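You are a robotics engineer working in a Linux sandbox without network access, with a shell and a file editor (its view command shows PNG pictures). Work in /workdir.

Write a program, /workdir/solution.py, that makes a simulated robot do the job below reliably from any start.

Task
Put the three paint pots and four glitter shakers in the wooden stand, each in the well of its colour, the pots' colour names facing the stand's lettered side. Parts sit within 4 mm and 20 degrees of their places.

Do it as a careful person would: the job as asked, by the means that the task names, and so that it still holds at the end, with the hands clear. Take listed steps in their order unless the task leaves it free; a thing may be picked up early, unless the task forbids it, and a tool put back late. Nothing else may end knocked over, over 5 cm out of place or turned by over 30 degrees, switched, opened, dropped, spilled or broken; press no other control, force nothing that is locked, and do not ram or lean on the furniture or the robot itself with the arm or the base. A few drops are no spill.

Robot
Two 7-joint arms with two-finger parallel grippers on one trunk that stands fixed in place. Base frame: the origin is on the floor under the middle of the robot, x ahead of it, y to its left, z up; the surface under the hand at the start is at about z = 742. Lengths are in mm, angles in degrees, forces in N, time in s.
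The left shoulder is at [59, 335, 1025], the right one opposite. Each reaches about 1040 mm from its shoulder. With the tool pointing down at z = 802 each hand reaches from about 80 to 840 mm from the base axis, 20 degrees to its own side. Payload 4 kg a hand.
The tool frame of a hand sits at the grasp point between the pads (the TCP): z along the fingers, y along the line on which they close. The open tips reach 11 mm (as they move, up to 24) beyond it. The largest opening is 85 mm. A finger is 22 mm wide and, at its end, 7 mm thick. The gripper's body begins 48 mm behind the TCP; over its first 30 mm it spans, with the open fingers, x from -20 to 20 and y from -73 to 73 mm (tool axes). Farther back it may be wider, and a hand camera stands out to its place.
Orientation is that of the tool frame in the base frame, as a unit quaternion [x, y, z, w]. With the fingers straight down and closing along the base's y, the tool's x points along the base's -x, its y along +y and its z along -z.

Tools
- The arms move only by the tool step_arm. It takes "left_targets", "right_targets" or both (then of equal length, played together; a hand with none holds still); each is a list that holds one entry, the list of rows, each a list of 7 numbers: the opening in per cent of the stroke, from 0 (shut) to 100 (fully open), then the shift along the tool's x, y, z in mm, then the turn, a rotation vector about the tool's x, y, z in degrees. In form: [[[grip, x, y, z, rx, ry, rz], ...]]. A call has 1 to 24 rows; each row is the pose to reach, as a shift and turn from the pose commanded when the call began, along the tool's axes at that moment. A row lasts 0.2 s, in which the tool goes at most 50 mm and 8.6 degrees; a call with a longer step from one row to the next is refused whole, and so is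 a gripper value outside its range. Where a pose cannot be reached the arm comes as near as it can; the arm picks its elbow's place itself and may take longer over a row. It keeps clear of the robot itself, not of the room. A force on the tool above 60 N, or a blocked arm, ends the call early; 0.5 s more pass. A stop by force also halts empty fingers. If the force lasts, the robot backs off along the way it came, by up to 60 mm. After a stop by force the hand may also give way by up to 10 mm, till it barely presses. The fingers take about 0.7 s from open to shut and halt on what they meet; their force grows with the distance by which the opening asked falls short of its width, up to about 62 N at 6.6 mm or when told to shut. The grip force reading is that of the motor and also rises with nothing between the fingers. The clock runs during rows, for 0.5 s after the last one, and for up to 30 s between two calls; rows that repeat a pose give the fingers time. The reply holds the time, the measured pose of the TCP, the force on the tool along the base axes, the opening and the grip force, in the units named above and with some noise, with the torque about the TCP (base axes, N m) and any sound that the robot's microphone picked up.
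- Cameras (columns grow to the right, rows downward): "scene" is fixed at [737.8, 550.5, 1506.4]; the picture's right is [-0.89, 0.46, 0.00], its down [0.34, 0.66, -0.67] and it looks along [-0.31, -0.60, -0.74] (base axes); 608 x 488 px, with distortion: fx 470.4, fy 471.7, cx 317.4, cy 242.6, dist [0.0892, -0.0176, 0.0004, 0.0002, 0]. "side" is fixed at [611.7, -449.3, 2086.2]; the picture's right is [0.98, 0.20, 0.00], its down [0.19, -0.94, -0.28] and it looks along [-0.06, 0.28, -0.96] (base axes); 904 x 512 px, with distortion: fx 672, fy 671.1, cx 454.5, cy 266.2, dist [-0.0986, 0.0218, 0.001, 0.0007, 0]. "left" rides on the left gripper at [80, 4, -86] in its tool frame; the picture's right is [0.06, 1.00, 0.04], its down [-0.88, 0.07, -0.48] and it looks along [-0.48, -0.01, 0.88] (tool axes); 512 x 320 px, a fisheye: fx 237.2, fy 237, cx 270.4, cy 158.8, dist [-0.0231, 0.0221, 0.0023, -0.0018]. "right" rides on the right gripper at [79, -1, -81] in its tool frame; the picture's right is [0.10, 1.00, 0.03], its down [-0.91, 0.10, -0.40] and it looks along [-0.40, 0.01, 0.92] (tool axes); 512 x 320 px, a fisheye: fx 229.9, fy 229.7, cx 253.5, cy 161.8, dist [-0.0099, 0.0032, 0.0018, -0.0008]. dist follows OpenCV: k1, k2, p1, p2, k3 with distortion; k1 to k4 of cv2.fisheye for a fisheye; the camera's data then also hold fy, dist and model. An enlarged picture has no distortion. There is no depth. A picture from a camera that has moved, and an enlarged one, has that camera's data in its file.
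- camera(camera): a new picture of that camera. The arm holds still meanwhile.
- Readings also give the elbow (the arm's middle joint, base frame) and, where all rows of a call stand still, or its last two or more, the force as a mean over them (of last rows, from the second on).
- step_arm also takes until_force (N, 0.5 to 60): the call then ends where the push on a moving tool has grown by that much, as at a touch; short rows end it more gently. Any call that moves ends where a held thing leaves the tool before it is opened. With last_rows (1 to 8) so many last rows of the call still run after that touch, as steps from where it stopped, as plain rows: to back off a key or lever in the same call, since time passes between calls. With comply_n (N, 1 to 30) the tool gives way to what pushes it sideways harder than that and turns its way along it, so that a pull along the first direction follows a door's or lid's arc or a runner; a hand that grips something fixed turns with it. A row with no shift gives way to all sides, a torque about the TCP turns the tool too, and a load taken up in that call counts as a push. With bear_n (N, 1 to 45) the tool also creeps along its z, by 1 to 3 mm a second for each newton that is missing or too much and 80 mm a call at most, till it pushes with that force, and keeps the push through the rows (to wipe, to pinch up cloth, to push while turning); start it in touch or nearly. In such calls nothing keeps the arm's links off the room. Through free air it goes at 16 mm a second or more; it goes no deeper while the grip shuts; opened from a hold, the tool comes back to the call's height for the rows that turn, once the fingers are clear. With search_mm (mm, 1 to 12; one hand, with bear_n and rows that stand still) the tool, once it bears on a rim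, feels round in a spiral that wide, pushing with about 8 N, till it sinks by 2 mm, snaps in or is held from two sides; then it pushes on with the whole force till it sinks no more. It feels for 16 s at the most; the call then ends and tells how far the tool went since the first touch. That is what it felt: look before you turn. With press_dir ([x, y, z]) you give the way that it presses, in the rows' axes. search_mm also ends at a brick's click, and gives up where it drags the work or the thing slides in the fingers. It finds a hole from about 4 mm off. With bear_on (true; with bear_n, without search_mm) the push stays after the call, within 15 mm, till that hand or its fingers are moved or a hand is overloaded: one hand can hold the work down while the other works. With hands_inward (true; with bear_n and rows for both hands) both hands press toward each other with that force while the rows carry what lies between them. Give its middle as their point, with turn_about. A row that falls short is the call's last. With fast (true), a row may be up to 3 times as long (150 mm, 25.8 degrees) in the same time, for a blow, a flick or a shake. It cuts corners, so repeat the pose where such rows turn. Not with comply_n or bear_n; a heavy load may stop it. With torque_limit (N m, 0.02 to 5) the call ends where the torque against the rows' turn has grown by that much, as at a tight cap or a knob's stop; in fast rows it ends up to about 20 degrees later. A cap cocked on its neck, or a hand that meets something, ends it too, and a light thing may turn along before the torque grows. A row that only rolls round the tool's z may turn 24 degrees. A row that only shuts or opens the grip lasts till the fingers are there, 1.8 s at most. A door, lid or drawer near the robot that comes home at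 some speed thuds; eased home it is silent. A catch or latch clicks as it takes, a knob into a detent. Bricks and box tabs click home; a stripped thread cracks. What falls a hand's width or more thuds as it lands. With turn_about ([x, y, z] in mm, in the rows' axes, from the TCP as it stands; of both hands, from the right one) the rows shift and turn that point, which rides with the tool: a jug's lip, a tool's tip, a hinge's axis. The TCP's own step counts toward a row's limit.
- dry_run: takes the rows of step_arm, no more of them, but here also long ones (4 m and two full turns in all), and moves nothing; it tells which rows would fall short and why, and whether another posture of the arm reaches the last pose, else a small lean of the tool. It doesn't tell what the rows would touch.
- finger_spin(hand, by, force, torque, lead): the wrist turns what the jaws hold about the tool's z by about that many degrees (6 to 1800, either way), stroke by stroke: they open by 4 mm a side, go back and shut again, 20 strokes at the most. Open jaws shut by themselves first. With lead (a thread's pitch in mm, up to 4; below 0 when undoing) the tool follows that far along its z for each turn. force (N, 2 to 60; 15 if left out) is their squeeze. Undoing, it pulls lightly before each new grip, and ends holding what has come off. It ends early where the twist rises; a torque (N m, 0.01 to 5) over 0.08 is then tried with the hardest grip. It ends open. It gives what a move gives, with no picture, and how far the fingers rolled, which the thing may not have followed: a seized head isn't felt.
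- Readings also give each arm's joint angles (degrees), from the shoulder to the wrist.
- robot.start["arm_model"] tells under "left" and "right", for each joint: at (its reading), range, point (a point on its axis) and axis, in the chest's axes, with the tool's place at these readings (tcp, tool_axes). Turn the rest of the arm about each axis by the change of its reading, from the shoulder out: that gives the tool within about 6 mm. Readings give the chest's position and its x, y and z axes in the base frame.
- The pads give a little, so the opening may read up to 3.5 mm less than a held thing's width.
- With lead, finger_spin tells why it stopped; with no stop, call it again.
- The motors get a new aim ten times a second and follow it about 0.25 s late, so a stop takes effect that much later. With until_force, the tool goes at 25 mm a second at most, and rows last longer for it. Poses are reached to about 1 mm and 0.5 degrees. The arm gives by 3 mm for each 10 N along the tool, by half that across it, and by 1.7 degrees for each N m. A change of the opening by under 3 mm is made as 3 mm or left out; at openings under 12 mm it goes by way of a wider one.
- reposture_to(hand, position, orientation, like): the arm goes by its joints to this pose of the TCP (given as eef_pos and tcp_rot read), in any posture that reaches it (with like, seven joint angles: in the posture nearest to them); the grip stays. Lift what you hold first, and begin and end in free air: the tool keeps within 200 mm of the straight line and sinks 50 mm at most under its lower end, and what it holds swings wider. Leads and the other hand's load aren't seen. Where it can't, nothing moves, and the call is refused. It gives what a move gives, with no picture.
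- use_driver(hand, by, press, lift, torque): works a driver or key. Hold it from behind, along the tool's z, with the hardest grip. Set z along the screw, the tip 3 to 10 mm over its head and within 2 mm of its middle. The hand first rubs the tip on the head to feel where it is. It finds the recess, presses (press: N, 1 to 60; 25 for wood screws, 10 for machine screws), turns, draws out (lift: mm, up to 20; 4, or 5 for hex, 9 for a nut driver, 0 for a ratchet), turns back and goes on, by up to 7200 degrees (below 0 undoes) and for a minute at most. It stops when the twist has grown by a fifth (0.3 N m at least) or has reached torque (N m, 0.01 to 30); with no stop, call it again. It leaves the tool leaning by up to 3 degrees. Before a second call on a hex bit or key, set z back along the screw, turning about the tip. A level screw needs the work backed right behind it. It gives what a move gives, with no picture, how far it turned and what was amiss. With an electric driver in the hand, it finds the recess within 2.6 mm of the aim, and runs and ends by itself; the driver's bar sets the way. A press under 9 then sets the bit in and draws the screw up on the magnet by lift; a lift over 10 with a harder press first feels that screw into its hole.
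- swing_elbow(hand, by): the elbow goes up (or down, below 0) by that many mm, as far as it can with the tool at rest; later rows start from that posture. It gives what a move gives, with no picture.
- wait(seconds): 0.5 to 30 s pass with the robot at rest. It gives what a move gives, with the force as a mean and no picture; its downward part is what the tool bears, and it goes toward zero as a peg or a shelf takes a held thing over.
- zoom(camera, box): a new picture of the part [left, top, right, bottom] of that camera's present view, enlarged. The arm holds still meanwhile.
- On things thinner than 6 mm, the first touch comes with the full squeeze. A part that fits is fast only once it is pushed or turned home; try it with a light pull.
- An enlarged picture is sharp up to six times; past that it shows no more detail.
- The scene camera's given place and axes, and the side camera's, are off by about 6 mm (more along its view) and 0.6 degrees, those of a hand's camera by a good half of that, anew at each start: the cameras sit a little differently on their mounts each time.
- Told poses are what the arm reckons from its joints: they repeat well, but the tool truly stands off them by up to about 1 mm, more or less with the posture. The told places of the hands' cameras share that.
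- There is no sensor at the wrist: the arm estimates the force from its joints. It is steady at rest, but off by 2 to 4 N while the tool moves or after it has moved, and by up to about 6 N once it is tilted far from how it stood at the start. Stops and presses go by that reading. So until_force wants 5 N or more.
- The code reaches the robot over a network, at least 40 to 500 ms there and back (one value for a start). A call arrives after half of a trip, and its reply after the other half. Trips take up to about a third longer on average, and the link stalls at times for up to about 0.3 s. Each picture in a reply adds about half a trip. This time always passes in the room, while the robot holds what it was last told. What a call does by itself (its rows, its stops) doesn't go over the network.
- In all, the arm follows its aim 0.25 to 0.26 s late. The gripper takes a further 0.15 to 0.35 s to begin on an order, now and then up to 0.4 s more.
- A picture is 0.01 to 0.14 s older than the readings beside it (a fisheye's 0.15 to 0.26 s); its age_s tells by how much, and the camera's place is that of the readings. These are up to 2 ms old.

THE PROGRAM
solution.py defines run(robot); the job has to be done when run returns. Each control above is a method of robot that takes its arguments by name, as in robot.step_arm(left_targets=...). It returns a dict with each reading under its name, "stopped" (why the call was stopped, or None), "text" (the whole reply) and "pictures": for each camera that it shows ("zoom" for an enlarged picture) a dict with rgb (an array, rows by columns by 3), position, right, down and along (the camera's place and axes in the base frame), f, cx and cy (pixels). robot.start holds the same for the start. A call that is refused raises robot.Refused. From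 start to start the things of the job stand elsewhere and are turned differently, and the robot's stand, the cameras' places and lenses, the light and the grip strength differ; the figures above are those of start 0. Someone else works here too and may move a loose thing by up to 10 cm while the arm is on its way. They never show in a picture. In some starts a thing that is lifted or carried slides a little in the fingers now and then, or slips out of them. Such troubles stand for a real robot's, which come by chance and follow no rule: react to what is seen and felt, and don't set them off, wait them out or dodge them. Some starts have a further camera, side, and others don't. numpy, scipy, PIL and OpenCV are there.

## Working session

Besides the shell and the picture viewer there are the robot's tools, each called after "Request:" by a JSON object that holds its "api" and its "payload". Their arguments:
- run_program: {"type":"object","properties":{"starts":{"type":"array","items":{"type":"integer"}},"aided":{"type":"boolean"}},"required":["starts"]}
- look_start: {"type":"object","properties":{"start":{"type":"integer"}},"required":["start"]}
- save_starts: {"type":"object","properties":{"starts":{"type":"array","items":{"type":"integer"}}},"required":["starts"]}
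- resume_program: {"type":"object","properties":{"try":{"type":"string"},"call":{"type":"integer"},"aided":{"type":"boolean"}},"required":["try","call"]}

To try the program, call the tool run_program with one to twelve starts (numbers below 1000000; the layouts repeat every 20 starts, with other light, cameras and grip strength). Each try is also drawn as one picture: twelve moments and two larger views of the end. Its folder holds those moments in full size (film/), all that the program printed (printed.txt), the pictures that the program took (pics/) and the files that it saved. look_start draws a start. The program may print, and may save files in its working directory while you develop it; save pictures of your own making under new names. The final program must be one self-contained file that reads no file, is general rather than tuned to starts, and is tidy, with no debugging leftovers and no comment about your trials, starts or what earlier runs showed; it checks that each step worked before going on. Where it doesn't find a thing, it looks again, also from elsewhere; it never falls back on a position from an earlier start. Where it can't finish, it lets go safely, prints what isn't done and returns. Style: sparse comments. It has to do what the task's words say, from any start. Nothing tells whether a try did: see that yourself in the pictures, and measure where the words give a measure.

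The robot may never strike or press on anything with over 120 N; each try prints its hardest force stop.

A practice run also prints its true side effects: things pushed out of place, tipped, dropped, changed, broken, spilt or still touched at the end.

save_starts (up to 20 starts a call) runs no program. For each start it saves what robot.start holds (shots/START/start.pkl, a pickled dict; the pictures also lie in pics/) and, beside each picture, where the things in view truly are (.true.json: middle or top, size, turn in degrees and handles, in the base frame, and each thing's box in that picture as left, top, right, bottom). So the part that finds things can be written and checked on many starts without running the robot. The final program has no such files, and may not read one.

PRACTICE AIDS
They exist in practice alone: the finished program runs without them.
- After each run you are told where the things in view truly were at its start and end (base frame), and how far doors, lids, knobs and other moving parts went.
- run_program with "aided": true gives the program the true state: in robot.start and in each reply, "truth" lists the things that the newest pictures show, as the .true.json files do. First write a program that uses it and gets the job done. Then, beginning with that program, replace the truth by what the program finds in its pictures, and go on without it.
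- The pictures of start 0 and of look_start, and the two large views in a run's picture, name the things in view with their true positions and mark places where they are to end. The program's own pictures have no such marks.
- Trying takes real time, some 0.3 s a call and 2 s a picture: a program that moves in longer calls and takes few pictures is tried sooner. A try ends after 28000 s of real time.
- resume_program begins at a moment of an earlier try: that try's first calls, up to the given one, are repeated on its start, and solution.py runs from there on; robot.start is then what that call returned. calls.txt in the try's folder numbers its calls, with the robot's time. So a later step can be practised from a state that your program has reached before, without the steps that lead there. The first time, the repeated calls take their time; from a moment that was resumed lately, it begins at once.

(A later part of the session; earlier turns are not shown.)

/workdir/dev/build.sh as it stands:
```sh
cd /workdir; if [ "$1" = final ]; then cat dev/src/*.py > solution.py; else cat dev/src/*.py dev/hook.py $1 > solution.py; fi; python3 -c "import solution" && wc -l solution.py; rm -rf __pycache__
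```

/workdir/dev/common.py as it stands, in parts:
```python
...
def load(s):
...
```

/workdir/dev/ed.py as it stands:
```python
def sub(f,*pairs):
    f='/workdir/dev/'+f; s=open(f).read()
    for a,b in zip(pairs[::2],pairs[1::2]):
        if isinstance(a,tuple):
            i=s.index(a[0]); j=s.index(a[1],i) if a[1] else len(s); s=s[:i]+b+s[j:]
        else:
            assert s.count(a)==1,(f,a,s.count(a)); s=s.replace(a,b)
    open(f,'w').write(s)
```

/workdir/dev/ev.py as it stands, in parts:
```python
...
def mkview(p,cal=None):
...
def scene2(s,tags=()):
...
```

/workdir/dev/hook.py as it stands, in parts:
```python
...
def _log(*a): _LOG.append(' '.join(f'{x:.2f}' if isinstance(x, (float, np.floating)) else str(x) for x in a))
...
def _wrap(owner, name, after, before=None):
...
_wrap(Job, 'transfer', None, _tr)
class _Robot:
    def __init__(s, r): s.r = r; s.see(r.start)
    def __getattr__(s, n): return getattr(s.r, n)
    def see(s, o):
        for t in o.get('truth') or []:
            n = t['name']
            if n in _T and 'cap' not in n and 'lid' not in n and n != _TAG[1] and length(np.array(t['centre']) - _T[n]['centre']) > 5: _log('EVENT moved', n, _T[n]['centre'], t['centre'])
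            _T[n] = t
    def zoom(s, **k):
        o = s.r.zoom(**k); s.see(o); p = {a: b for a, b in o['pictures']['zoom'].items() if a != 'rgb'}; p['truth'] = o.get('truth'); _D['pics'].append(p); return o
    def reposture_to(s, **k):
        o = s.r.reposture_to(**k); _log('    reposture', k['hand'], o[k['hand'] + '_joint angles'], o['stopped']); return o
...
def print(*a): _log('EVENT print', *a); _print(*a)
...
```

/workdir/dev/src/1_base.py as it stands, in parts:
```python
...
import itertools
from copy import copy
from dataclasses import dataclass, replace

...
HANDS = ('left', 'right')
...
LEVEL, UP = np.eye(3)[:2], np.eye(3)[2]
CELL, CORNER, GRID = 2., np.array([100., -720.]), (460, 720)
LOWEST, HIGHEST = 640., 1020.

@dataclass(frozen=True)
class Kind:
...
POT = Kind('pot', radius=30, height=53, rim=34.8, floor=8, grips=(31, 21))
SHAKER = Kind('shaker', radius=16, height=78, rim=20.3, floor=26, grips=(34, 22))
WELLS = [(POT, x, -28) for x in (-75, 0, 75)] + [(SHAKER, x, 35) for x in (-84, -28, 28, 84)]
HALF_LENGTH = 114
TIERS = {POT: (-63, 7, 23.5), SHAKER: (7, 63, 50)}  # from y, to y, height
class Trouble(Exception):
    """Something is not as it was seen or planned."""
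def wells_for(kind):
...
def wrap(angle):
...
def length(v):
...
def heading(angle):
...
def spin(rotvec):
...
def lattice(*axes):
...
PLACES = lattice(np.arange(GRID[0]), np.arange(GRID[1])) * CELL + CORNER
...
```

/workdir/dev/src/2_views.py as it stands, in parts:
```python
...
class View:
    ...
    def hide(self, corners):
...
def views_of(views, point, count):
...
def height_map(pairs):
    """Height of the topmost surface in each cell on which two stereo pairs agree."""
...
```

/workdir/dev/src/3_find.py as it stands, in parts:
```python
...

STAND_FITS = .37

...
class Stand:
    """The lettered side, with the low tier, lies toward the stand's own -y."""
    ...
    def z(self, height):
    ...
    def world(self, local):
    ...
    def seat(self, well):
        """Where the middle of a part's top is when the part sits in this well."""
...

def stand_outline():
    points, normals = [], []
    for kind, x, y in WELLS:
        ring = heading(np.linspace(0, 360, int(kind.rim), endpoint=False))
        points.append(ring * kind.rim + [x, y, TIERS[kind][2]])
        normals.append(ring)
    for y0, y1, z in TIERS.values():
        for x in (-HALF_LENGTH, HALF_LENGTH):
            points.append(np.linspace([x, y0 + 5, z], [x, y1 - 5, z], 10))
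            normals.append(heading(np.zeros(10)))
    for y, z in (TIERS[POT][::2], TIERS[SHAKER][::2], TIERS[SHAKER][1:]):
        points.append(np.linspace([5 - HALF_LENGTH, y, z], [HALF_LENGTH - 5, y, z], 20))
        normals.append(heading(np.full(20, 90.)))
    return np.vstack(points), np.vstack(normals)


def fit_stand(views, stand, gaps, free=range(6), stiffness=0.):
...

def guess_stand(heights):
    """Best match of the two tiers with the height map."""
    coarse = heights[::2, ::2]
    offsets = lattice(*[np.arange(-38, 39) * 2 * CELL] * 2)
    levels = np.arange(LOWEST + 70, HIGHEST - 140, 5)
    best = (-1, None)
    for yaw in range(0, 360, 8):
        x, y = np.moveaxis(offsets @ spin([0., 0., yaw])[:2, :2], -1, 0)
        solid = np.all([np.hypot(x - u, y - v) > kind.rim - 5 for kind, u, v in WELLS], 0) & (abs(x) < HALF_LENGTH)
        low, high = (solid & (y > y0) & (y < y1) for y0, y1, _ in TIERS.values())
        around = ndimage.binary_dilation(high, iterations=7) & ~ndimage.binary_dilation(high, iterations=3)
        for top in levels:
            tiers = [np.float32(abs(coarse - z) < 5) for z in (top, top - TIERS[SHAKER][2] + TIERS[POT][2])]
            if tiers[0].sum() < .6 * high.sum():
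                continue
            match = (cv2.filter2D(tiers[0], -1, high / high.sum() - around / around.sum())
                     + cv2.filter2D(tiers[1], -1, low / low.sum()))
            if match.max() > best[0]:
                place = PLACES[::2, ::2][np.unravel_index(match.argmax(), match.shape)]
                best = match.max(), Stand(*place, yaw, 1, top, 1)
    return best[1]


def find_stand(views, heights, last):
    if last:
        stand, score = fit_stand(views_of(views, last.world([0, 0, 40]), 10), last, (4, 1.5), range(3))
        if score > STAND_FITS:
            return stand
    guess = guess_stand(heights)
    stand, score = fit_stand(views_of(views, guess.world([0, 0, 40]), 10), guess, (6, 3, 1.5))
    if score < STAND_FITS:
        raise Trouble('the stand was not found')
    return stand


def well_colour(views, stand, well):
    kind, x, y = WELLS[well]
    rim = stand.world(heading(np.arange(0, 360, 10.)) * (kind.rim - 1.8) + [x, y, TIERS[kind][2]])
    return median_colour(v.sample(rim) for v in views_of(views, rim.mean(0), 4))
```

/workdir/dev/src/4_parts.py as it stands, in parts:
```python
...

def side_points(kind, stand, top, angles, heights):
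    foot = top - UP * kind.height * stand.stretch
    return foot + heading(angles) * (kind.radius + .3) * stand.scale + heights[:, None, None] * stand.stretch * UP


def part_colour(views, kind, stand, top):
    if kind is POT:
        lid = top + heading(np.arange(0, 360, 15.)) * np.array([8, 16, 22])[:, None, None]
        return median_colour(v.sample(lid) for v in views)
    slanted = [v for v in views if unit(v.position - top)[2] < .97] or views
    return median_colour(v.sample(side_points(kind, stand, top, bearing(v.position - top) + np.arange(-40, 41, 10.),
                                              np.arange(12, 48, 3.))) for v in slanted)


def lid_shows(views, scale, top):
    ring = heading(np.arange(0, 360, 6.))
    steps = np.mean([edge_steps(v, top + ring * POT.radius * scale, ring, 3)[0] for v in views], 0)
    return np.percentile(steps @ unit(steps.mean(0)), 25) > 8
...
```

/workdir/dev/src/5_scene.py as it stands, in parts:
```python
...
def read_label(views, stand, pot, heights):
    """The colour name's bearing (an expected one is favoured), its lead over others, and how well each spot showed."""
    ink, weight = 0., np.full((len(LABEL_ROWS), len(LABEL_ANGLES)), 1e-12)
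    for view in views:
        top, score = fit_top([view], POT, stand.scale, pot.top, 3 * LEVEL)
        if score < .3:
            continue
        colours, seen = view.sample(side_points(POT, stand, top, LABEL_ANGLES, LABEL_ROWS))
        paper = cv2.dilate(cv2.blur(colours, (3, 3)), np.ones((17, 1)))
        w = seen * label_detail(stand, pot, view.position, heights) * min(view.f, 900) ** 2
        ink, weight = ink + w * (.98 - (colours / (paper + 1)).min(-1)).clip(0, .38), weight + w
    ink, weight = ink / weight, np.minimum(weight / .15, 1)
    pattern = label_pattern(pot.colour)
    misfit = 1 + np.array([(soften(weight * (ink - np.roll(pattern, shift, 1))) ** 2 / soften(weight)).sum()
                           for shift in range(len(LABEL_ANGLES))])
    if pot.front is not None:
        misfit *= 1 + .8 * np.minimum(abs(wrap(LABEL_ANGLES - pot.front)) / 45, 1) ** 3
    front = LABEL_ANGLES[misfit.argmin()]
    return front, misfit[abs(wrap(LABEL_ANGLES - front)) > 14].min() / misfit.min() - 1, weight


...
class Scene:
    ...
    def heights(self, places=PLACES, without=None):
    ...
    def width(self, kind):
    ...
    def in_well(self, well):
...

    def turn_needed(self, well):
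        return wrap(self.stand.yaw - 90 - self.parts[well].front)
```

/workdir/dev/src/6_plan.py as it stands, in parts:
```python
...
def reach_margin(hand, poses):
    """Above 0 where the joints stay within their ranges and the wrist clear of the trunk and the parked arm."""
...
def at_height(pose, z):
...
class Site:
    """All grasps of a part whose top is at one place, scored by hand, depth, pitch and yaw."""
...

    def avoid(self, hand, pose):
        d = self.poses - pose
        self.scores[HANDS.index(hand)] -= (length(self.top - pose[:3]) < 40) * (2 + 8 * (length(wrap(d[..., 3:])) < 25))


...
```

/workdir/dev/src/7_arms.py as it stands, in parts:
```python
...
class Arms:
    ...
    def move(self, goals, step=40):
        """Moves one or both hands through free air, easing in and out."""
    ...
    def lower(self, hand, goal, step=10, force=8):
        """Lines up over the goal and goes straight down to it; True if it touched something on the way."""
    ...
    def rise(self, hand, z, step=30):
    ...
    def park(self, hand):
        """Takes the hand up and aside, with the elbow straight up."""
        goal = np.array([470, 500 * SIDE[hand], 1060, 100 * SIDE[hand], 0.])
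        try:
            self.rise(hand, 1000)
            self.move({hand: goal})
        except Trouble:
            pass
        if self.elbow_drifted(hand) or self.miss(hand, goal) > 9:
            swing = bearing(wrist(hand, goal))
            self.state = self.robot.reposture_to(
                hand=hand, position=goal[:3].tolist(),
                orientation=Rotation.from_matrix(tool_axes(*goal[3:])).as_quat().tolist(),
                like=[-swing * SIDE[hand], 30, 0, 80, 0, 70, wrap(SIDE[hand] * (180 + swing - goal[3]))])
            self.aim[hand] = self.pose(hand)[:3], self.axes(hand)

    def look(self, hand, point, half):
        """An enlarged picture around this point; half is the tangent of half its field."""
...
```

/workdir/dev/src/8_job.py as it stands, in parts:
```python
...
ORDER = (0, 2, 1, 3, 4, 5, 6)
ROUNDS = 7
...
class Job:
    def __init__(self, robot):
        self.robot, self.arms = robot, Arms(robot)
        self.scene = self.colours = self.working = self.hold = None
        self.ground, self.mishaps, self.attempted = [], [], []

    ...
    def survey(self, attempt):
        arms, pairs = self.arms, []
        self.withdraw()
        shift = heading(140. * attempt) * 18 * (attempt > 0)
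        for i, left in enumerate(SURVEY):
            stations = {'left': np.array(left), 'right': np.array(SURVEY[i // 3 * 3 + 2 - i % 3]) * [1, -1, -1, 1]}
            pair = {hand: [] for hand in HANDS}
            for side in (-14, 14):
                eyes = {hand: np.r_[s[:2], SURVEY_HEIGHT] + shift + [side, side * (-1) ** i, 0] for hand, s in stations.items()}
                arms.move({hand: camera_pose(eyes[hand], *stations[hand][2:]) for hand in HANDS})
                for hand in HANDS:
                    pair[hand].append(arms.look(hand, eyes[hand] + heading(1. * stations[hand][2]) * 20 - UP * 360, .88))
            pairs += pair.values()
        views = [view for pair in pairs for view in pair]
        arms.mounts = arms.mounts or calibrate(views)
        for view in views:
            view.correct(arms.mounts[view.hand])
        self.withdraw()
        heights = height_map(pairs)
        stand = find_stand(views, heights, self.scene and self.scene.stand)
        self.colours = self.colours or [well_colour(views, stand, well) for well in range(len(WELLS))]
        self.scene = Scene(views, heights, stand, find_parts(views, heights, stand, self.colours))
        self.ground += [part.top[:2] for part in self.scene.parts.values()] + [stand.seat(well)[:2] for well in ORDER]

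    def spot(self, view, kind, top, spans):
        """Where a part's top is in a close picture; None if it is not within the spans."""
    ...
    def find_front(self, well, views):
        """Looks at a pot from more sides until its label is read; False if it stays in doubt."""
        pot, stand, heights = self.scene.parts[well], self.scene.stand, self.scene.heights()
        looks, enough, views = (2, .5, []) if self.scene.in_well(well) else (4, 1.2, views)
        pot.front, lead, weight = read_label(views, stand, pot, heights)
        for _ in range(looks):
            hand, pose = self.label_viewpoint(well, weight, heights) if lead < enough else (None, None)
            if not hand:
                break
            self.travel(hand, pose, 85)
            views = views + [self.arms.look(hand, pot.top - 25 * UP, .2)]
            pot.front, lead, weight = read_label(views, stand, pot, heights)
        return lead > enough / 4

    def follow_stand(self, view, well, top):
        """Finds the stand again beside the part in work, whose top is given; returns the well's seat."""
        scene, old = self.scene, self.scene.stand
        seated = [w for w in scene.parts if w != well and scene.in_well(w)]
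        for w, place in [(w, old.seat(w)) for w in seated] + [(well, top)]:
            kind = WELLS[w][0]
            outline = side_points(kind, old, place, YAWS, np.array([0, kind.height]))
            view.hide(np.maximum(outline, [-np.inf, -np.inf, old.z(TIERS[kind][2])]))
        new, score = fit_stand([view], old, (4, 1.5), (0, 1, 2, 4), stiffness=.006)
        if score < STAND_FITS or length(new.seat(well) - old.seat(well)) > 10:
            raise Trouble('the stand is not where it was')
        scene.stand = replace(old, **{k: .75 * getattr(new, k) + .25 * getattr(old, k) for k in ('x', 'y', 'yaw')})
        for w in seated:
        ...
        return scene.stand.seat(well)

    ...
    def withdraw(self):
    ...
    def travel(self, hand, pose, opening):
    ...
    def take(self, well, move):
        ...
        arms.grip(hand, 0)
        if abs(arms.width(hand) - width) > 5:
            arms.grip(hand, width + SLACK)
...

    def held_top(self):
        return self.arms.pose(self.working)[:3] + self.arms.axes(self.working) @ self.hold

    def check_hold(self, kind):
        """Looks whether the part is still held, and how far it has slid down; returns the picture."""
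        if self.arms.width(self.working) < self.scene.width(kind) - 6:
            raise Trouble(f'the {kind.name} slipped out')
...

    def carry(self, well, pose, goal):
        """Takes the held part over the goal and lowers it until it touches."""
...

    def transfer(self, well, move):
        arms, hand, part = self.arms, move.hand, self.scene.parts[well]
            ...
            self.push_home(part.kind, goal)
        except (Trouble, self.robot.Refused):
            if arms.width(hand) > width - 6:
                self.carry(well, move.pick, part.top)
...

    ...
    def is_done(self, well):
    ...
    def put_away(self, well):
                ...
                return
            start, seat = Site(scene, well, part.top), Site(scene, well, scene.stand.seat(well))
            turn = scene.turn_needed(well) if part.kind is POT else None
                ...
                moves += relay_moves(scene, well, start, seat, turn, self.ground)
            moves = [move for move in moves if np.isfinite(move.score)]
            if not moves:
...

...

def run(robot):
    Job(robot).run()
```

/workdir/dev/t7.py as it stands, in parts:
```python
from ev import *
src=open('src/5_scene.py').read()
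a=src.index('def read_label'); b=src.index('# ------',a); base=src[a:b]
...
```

```bash
cd /workdir/dev; python3 - <<'E'
from ed import sub
sub('src/5_scene.py',
"""1e-12)
    for view in views:""",
"""1e-12)
    # a well's shadow deepens downward; a closing follows it, so that it is not taken for print
    erase_print = cv2.MORPH_CLOSE if stand.heights(pot.top[None, :2]).any() else cv2.MORPH_DILATE
    for view in views:""",
"cv2.dilate(cv2.blur(colours, (3, 3)), np.ones((17, 1)))","cv2.morphologyEx(cv2.blur(colours, (3, 3)), erase_print, np.ones((17, 1)))",
'''    def turn_needed(''','''    def seated(self):
        return {well: self.stand.seat(well) for well in self.parts if self.in_well(well)}

    def turn_needed(''')

sub('src/4_parts.py',
('def side_points','def part_colour'),'')
sub('src/3_find.py',
'''def stand_outline():''',
'''def side_points(kind, stand, top, angles, heights):
    foot = top - UP * kind.height * stand.stretch
    return foot + heading(angles) * (kind.radius + .3) * stand.scale + heights[:, None, None] * stand.stretch * UP


def without_parts(view, stand, tops):
    """The picture with the parts masked out that are in or over these wells."""
    view = copy(view)
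    view.free = view.free.copy()
    for well, top in tops.items():
        kind = WELLS[well][0]
        outline = side_points(kind, stand, top, np.arange(0, 360, 6.), np.array([0, kind.height]))
        view.hide(np.maximum(outline, [-np.inf, -np.inf, stand.z(TIERS[kind][2])]))
    return view


def stand_outline():''',
('def find_stand','    guess = guess_stand'),
'''def find_stand(views, heights, last):
    """Looks for the stand where the last scene had it, then everywhere."""
    if last:
        near = [without_parts(v, last.stand, last.seated()) for v in views_of(views, last.stand.world([0, 0, 40]), 10)]
        stand, score = fit_stand(near, last.stand, (4, 1.5), range(3))
        if score > STAND_FITS:
            return stand
''')
E
cat > t8.py <<'E'
from ev import *
for s in (112,119):
    D,cal,T,sc=scene2(s); st=sc.stand
    S=[p for p in D['pics'] if p['tag']=='survey'][-36:]; V=[mkview(p,cal) for p in S]
    for w in range(7):
        if (s,w)!=(112,1): sc.parts[w].top=st.seat(w)
    for d in (0,3,6,10,20,40,75):
        s2=replace(st,x=st.x+d*.5,y=st.y+d*.87)
        near=[without_parts(v,s2,{w:s2.seat(w) for w in sc.seated()}) for v in views_of(V,s2.world([0,0,40]),10)]
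        r,q=fit_stand(near,s2,(4,1.5),range(3)); print(s,d,round(q,2),np.array([r.x-st.x,r.y-st.y,r.yaw-st.yaw]))
    H=height_map([(V[i],V[i+2]) for i in range(36) if i%4<2]); pickle.dump(H,open(f'Hfull_{s}.pkl','wb'))
E
python3 t8.py; python3 t5.py | awk '{print $1,$2,$3,$4,$5}' | paste - - - 
```

```text
112 0 0.42 [ 0.13  0.08 -0.09]
112 3 0.41 [ 0.06  0.   -0.14]
112 6 0.4 [ 0.12  0.02 -0.08]
112 10 0.39 [ 0.16 -0.04 -0.09]
112 20 0.37 [ 0.02 -0.13 -0.15]
112 40 0.22 [12.18 13.77 10.38]
112 75 0.19 [54.09 69.33 -0.2 ]
119 0 0.46 [ 0.19  0.1  -0.06]
119 3 0.45 [ 0.15  0.23 -0.07]
119 6 0.44 [ 0.17  0.28 -0.03]
119 10 0.42 [ 0.21  0.22 -0.02]
119 20 0.24 [6.44 8.82 4.56]
119 40 0.21 [ 5.78 20.06  5.22]
119 75 0.19 [32.23 57.44  3.83]
112 red -27 -2/0.89 -2/0.98	112 pur -31 -2/1.08 -2/1.18	112 red -27 0/1.05 0/1.13
112 pur -30 -2/0.97 -2/1.07	113 red 16 -2/1.58 -2/1.64	113 pur -38 2/2.18 2/2.26
113 whi -26 0/1.52 0/1.72	114 pur -43 -1/1.93 -1/2.06	114 red 16 -1/2.01 -1/2.10
114 pur -13 1/1.55 1/1.63	114 whi 13 -2/0.76 -2/1.16	114 whi -46 -2/0.44 -2/0.70
116 red -41 0/2.51 0/2.64	116 pur -15 0/1.78 0/1.88	116 whi 11 -1/0.74 -1/1.04
116 whi -44 -1/0.84 -1/0.90	117 red 0 -1/1.18 -1/1.24	117 pur -25 3/0.83 3/0.94
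117 whi -14 -1/0.78 -1/1.22	118 red 18 0/1.74 0/1.84	118 red -41 0/1.92 0/2.03
118 pur -41 0/1.27 0/1.35	118 whi 12 -2/1.22 -2/1.67	118 whi -47 -2/0.73 -2/0.88
118 whi 15 -1/1.30 -1/1.54	119 red -51 1/2.75 1/2.86	119 pur -12 0/1.01 0/1.09
119 red -51 1/1.96 1/2.04	119 pur 47 0/1.70 0/1.80	119 whi 45 0/0.29 0/0.72
119 whi -44 0/0.90 0/1.06	119 whi 47 0/0.49 0/1.02	119 whi -42 0/0.74 0/0.87
```

```bash
cd /workdir/dev; python3 - <<'E'
from ed import sub
sub('src/3_find.py',
"STAND_FITS = .37","STAND_FITS = .33",
('def guess_stand','def well_colour'),
'''def guess_stand(heights, filled):
    """Best match of the height map with the two tiers and with the parts in the filled wells."""
    coarse = heights[::2, ::2]
    offsets = lattice(*[np.arange(-38, 39) * 2 * CELL] * 2)
    best = (-1, None)
    for yaw in range(0, 360, 8):
        x, y = np.moveaxis(offsets @ spin([0., 0., yaw])[:2, :2], -1, 0)
        holes = [np.hypot(x - u, y - v) <= kind.rim - 5 for kind, u, v in WELLS]
        solid = ~np.any(holes, 0) & (abs(x) < HALF_LENGTH)
        low, high = (solid & (y > y0) & (y < y1) for y0, y1, _ in TIERS.values())
        around = ndimage.binary_dilation(high, iterations=7) & ~ndimage.binary_dilation(high, iterations=3)
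        layers = {TIERS[SHAKER][2]: high / high.sum() - around / around.sum(), TIERS[POT][2]: low / low.sum()}
        for well in filled:
            height = WELLS[well][0].floor + WELLS[well][0].height
            layers[height] = layers.get(height, 0) + holes[well] / holes[well].sum() / 3
        for top in np.arange(LOWEST + 70, HIGHEST - 140, 5):
            stand = Stand(0, 0, yaw, 1, top, 1)
            match = sum(cv2.filter2D(np.float32(abs(coarse - stand.z(h)) < 5), -1, layers[h]) for h in layers)
            if match.max() > best[0]:
                stand.x, stand.y = PLACES[::2, ::2][np.unravel_index(match.argmax(), match.shape)]
                best = match.max(), stand
    return best[1]


def find_stand(views, heights, last):
    """Looks for the stand where the last scene had it, then everywhere."""
    filled = last.seated() if last else []
    for everywhere in (False, True) if last else (True,):
        guess = guess_stand(heights, filled) if everywhere else last.stand
        if last:
            guess = replace(last.stand, x=guess.x, y=guess.y, yaw=guess.yaw)
        near = [without_parts(view, guess, {well: guess.seat(well) for well in filled})
                for view in views_of(views, guess.world([0, 0, 40]), 10)]
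        stand, score = fit_stand(near, guess, (6, 3, 1.5), range(3 if last else 6))
        if score > STAND_FITS:
            return stand
    raise Trouble('the stand was not found')


''')
sub('src/5_scene.py',
"return {well: self.stand.seat(well) for well in self.parts if self.in_well(well)}","return [well for well in self.parts if self.in_well(well)]")
sub('src/1_base.py',"from copy import copy\n","from contextlib import suppress\nfrom copy import copy\n")
sub('src/7_arms.py',
"""        try:
            self.rise(hand, 1000)
            self.move({hand: goal})
        except Trouble:
            pass
""","""        with suppress(Trouble):
            self.rise(hand, 1000)
        with suppress(Trouble):
            if self.pose(hand)[2] > 940:
                self.move({hand: goal})
""")
sub('src/6_plan.py',
("    def avoid(","@dataclass"),
'''    def avoid(self, mishaps):
        """Marks down the hands and, more so, the grasps that have gone wrong here."""
        for hand, pose in mishaps:
            if length(self.top[:2] - pose[:2]) < 20:
                self.scores[HANDS.index(hand)] -= 2 + 8 * (length(wrap((self.poses - pose)[..., 3:])) < 25)
        return self


''')
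sub('src/8_job.py',
"self.robot, self.arms = robot, Arms(robot)","self.arms, self.failures = Arms(robot), (Trouble, robot.Refused)",
"stand = find_stand(views, heights, self.scene and self.scene.stand)","stand = find_stand(views, heights, self.scene)",
"""        pot.front, lead, weight = read_label(views, stand, pot, heights)
        for _""","""        front, lead, weight = read_label(views, stand, pot, heights)
        for _""",
"""            pot.front, lead, weight = read_label(views, stand, pot, heights)
""","""            front, lead, weight = read_label(views, stand, pot, heights)
        pot.front = front
""",
("        seated = [w for w in scene.parts if w != well","        new, score"),
"""        seated = [w for w in scene.seated() if w != well]
        view = without_parts(view, old, {well: top, **{w: old.seat(w) for w in seated}})
""",
("        except (Trouble, self.robot.Refused):\n            if arms","        finally"),
"""        except self.failures:
            self.set_back(well, move)
            raise
""",
"    def transfer(self",
'''    def set_back(self, well, move):
        """Returns a part that is still held to where it came from, or else sets it down on the spot."""
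        arms, part = self.arms, self.scene.parts[well]
        try:
            if self.holds(part.kind):
                self.carry(well, move.pick, part.top)
        except self.failures:
            if self.holds(part.kind):
                arms.lower(move.hand, at_height(arms.pose(move.hand), self.scene.table))

    def transfer(self''',
"    def held_top(self):",
'''    def holds(self, kind):
        return abs(self.arms.width(self.working) - self.scene.width(kind)) < 5.5

    def held_top(self):''',
"if self.arms.width(self.working) < self.scene.width(kind) - 6:","if not self.holds(kind):",
"if abs(arms.width(hand) - width) > 5:","if not self.holds(part.kind):",
("            start, seat = Site(","            turn = "),
"            start, seat = (Site(scene, well, top).avoid(self.mishaps) for top in (part.top, scene.stand.seat(well)))\n",
("            moves = [move for move in moves if","def run(robot)"),
'''            move = max(moves, key=lambda m: m.score, default=None)
            if not move or not np.isfinite(move.score):
                return
            self.transfer(well, move)
            views = []
            if part.kind is POT:
                part.front = part.front + move.place[3] - move.pick[3] if sure else None

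    def check_stand(self):
        """A last look at all the parts in their wells."""
        scene, middle = self.scene, self.scene.stand.world([0, 0, 80])
        poses = [np.r_[middle[:2], scene.table + 255, scene.stand.yaw + turn, 0] for turn in (60, 90, 120, 240, 270, 300)]
        hand, pose = max(itertools.product(HANDS, poses),
                         key=lambda option: min(reach_margin(*option), 60) + 20 * (option[0] == self.working))
        self.travel(hand, pose, 85)
        view = self.arms.look(hand, middle, .55)
        for well in scene.seated():
            top = self.spot(view, WELLS[well][0], scene.stand.seat(well), 6 * LEVEL)
            if top is None or length(top - scene.stand.seat(well)) > 4:
                raise Trouble(f'a {scene.parts.pop(well).kind.name} is no longer in its place')

    def undone(self):
        return [well for well in ORDER if not (self.scene and self.is_done(well))]

    def run(self):
        for attempt in range(ROUNDS):
            try:
                self.survey(attempt)
                for well in ORDER:
                    if well in self.scene.parts:
                        self.put_away(well)
                if not self.undone():
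                    self.check_stand()
                    break
            except self.failures as reason:
                print(f'Looking again: {reason}')
                self.mishaps, self.attempted = self.mishaps + self.attempted, []
        with suppress(*self.failures):
            self.withdraw()
        for well in self.undone():
            kind = WELLS[well][0]
            print(f'Not done: the {kind.name} for well {wells_for(kind).index(well) + 1} from the left of its row.')


''')
sub('hook.py',"class _Robot:","""_wrap(Job, 'check_hold', lambda r, s, k: _log('  HOLD', k.name, s.hold, s.arms.width(s.working)))
_wrap(Job, 'take', lambda r, s, w, m: _log('  TOOK', r))
class _Robot:""")
E
cat > t8.py <<'E'
from ev import *
for s in (112,119):
    D,cal,T,sc=scene2(s); st=sc.stand
    H=pickle.load(open(f'Hfull_{s}.pkl','rb')); t=time.time()
    print(guess_stand(H,[w for w in range(7) if (s,w)!=(112,1)]),st,time.time()-t)
E
python3 t8.py; sh build.sh
```

```text
Stand(x=np.float64(604.0), y=np.float64(-120.0), yaw=272, scale=1, top=np.float64(740.0), stretch=1) Stand(x=np.float64(608.4415900017253), y=np.float64(-122.17456163045536), yaw=np.float64(273.578814277751), scale=np.float64(0.9281861149180488), top=np.float64(742.4030834118022), stretch=np.float64(0.9297314621634494)) 30.488574266433716
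Stand(x=np.float64(580.0), y=np.float64(-124.0), yaw=280, scale=1, top=np.float64(790.0), stretch=1) Stand(x=np.float64(578.4125852515166), y=np.float64(-123.30195736640044), yaw=np.float64(278.00062134340607), scale=np.float64(1.0000528798201453), top=np.float64(788.1118467864826), stretch=np.float64(0.9940346402237871)) 31.377203941345215
1205 solution.py
```

```bash
cd /workdir/dev; python3 - <<'E'
from ed import sub
sub('src/7_arms.py',
"""        with suppress(Trouble):
            if self.pose(hand)[2] > 940:
                self.move({hand: goal})
""","""        if self.pose(hand)[2] < 940:
            raise Trouble(f'the {hand} hand could not be lifted')
        with suppress(Trouble):
            self.move({hand: goal})
""")
sub('src/3_find.py',
"    best = (-1, None)\n","    levels = [z for z in np.arange(LOWEST + 70, HIGHEST - 140, 5) if (abs(coarse - z) < 5).sum() > 300]\n    best = (-1, Stand(*CORNER, 0, 1, LOWEST, 1))\n",
"for top in np.arange(LOWEST + 70, HIGHEST - 140, 5):","for top in levels:")
E
sh build.sh; rm -rf ../runs/00[1-7]_*/pics 2>/dev/null; df -h /workdir | tail -1
```

```text
1207 solution.py
/dev/vda        252G  2.8G   79G   4% /
```

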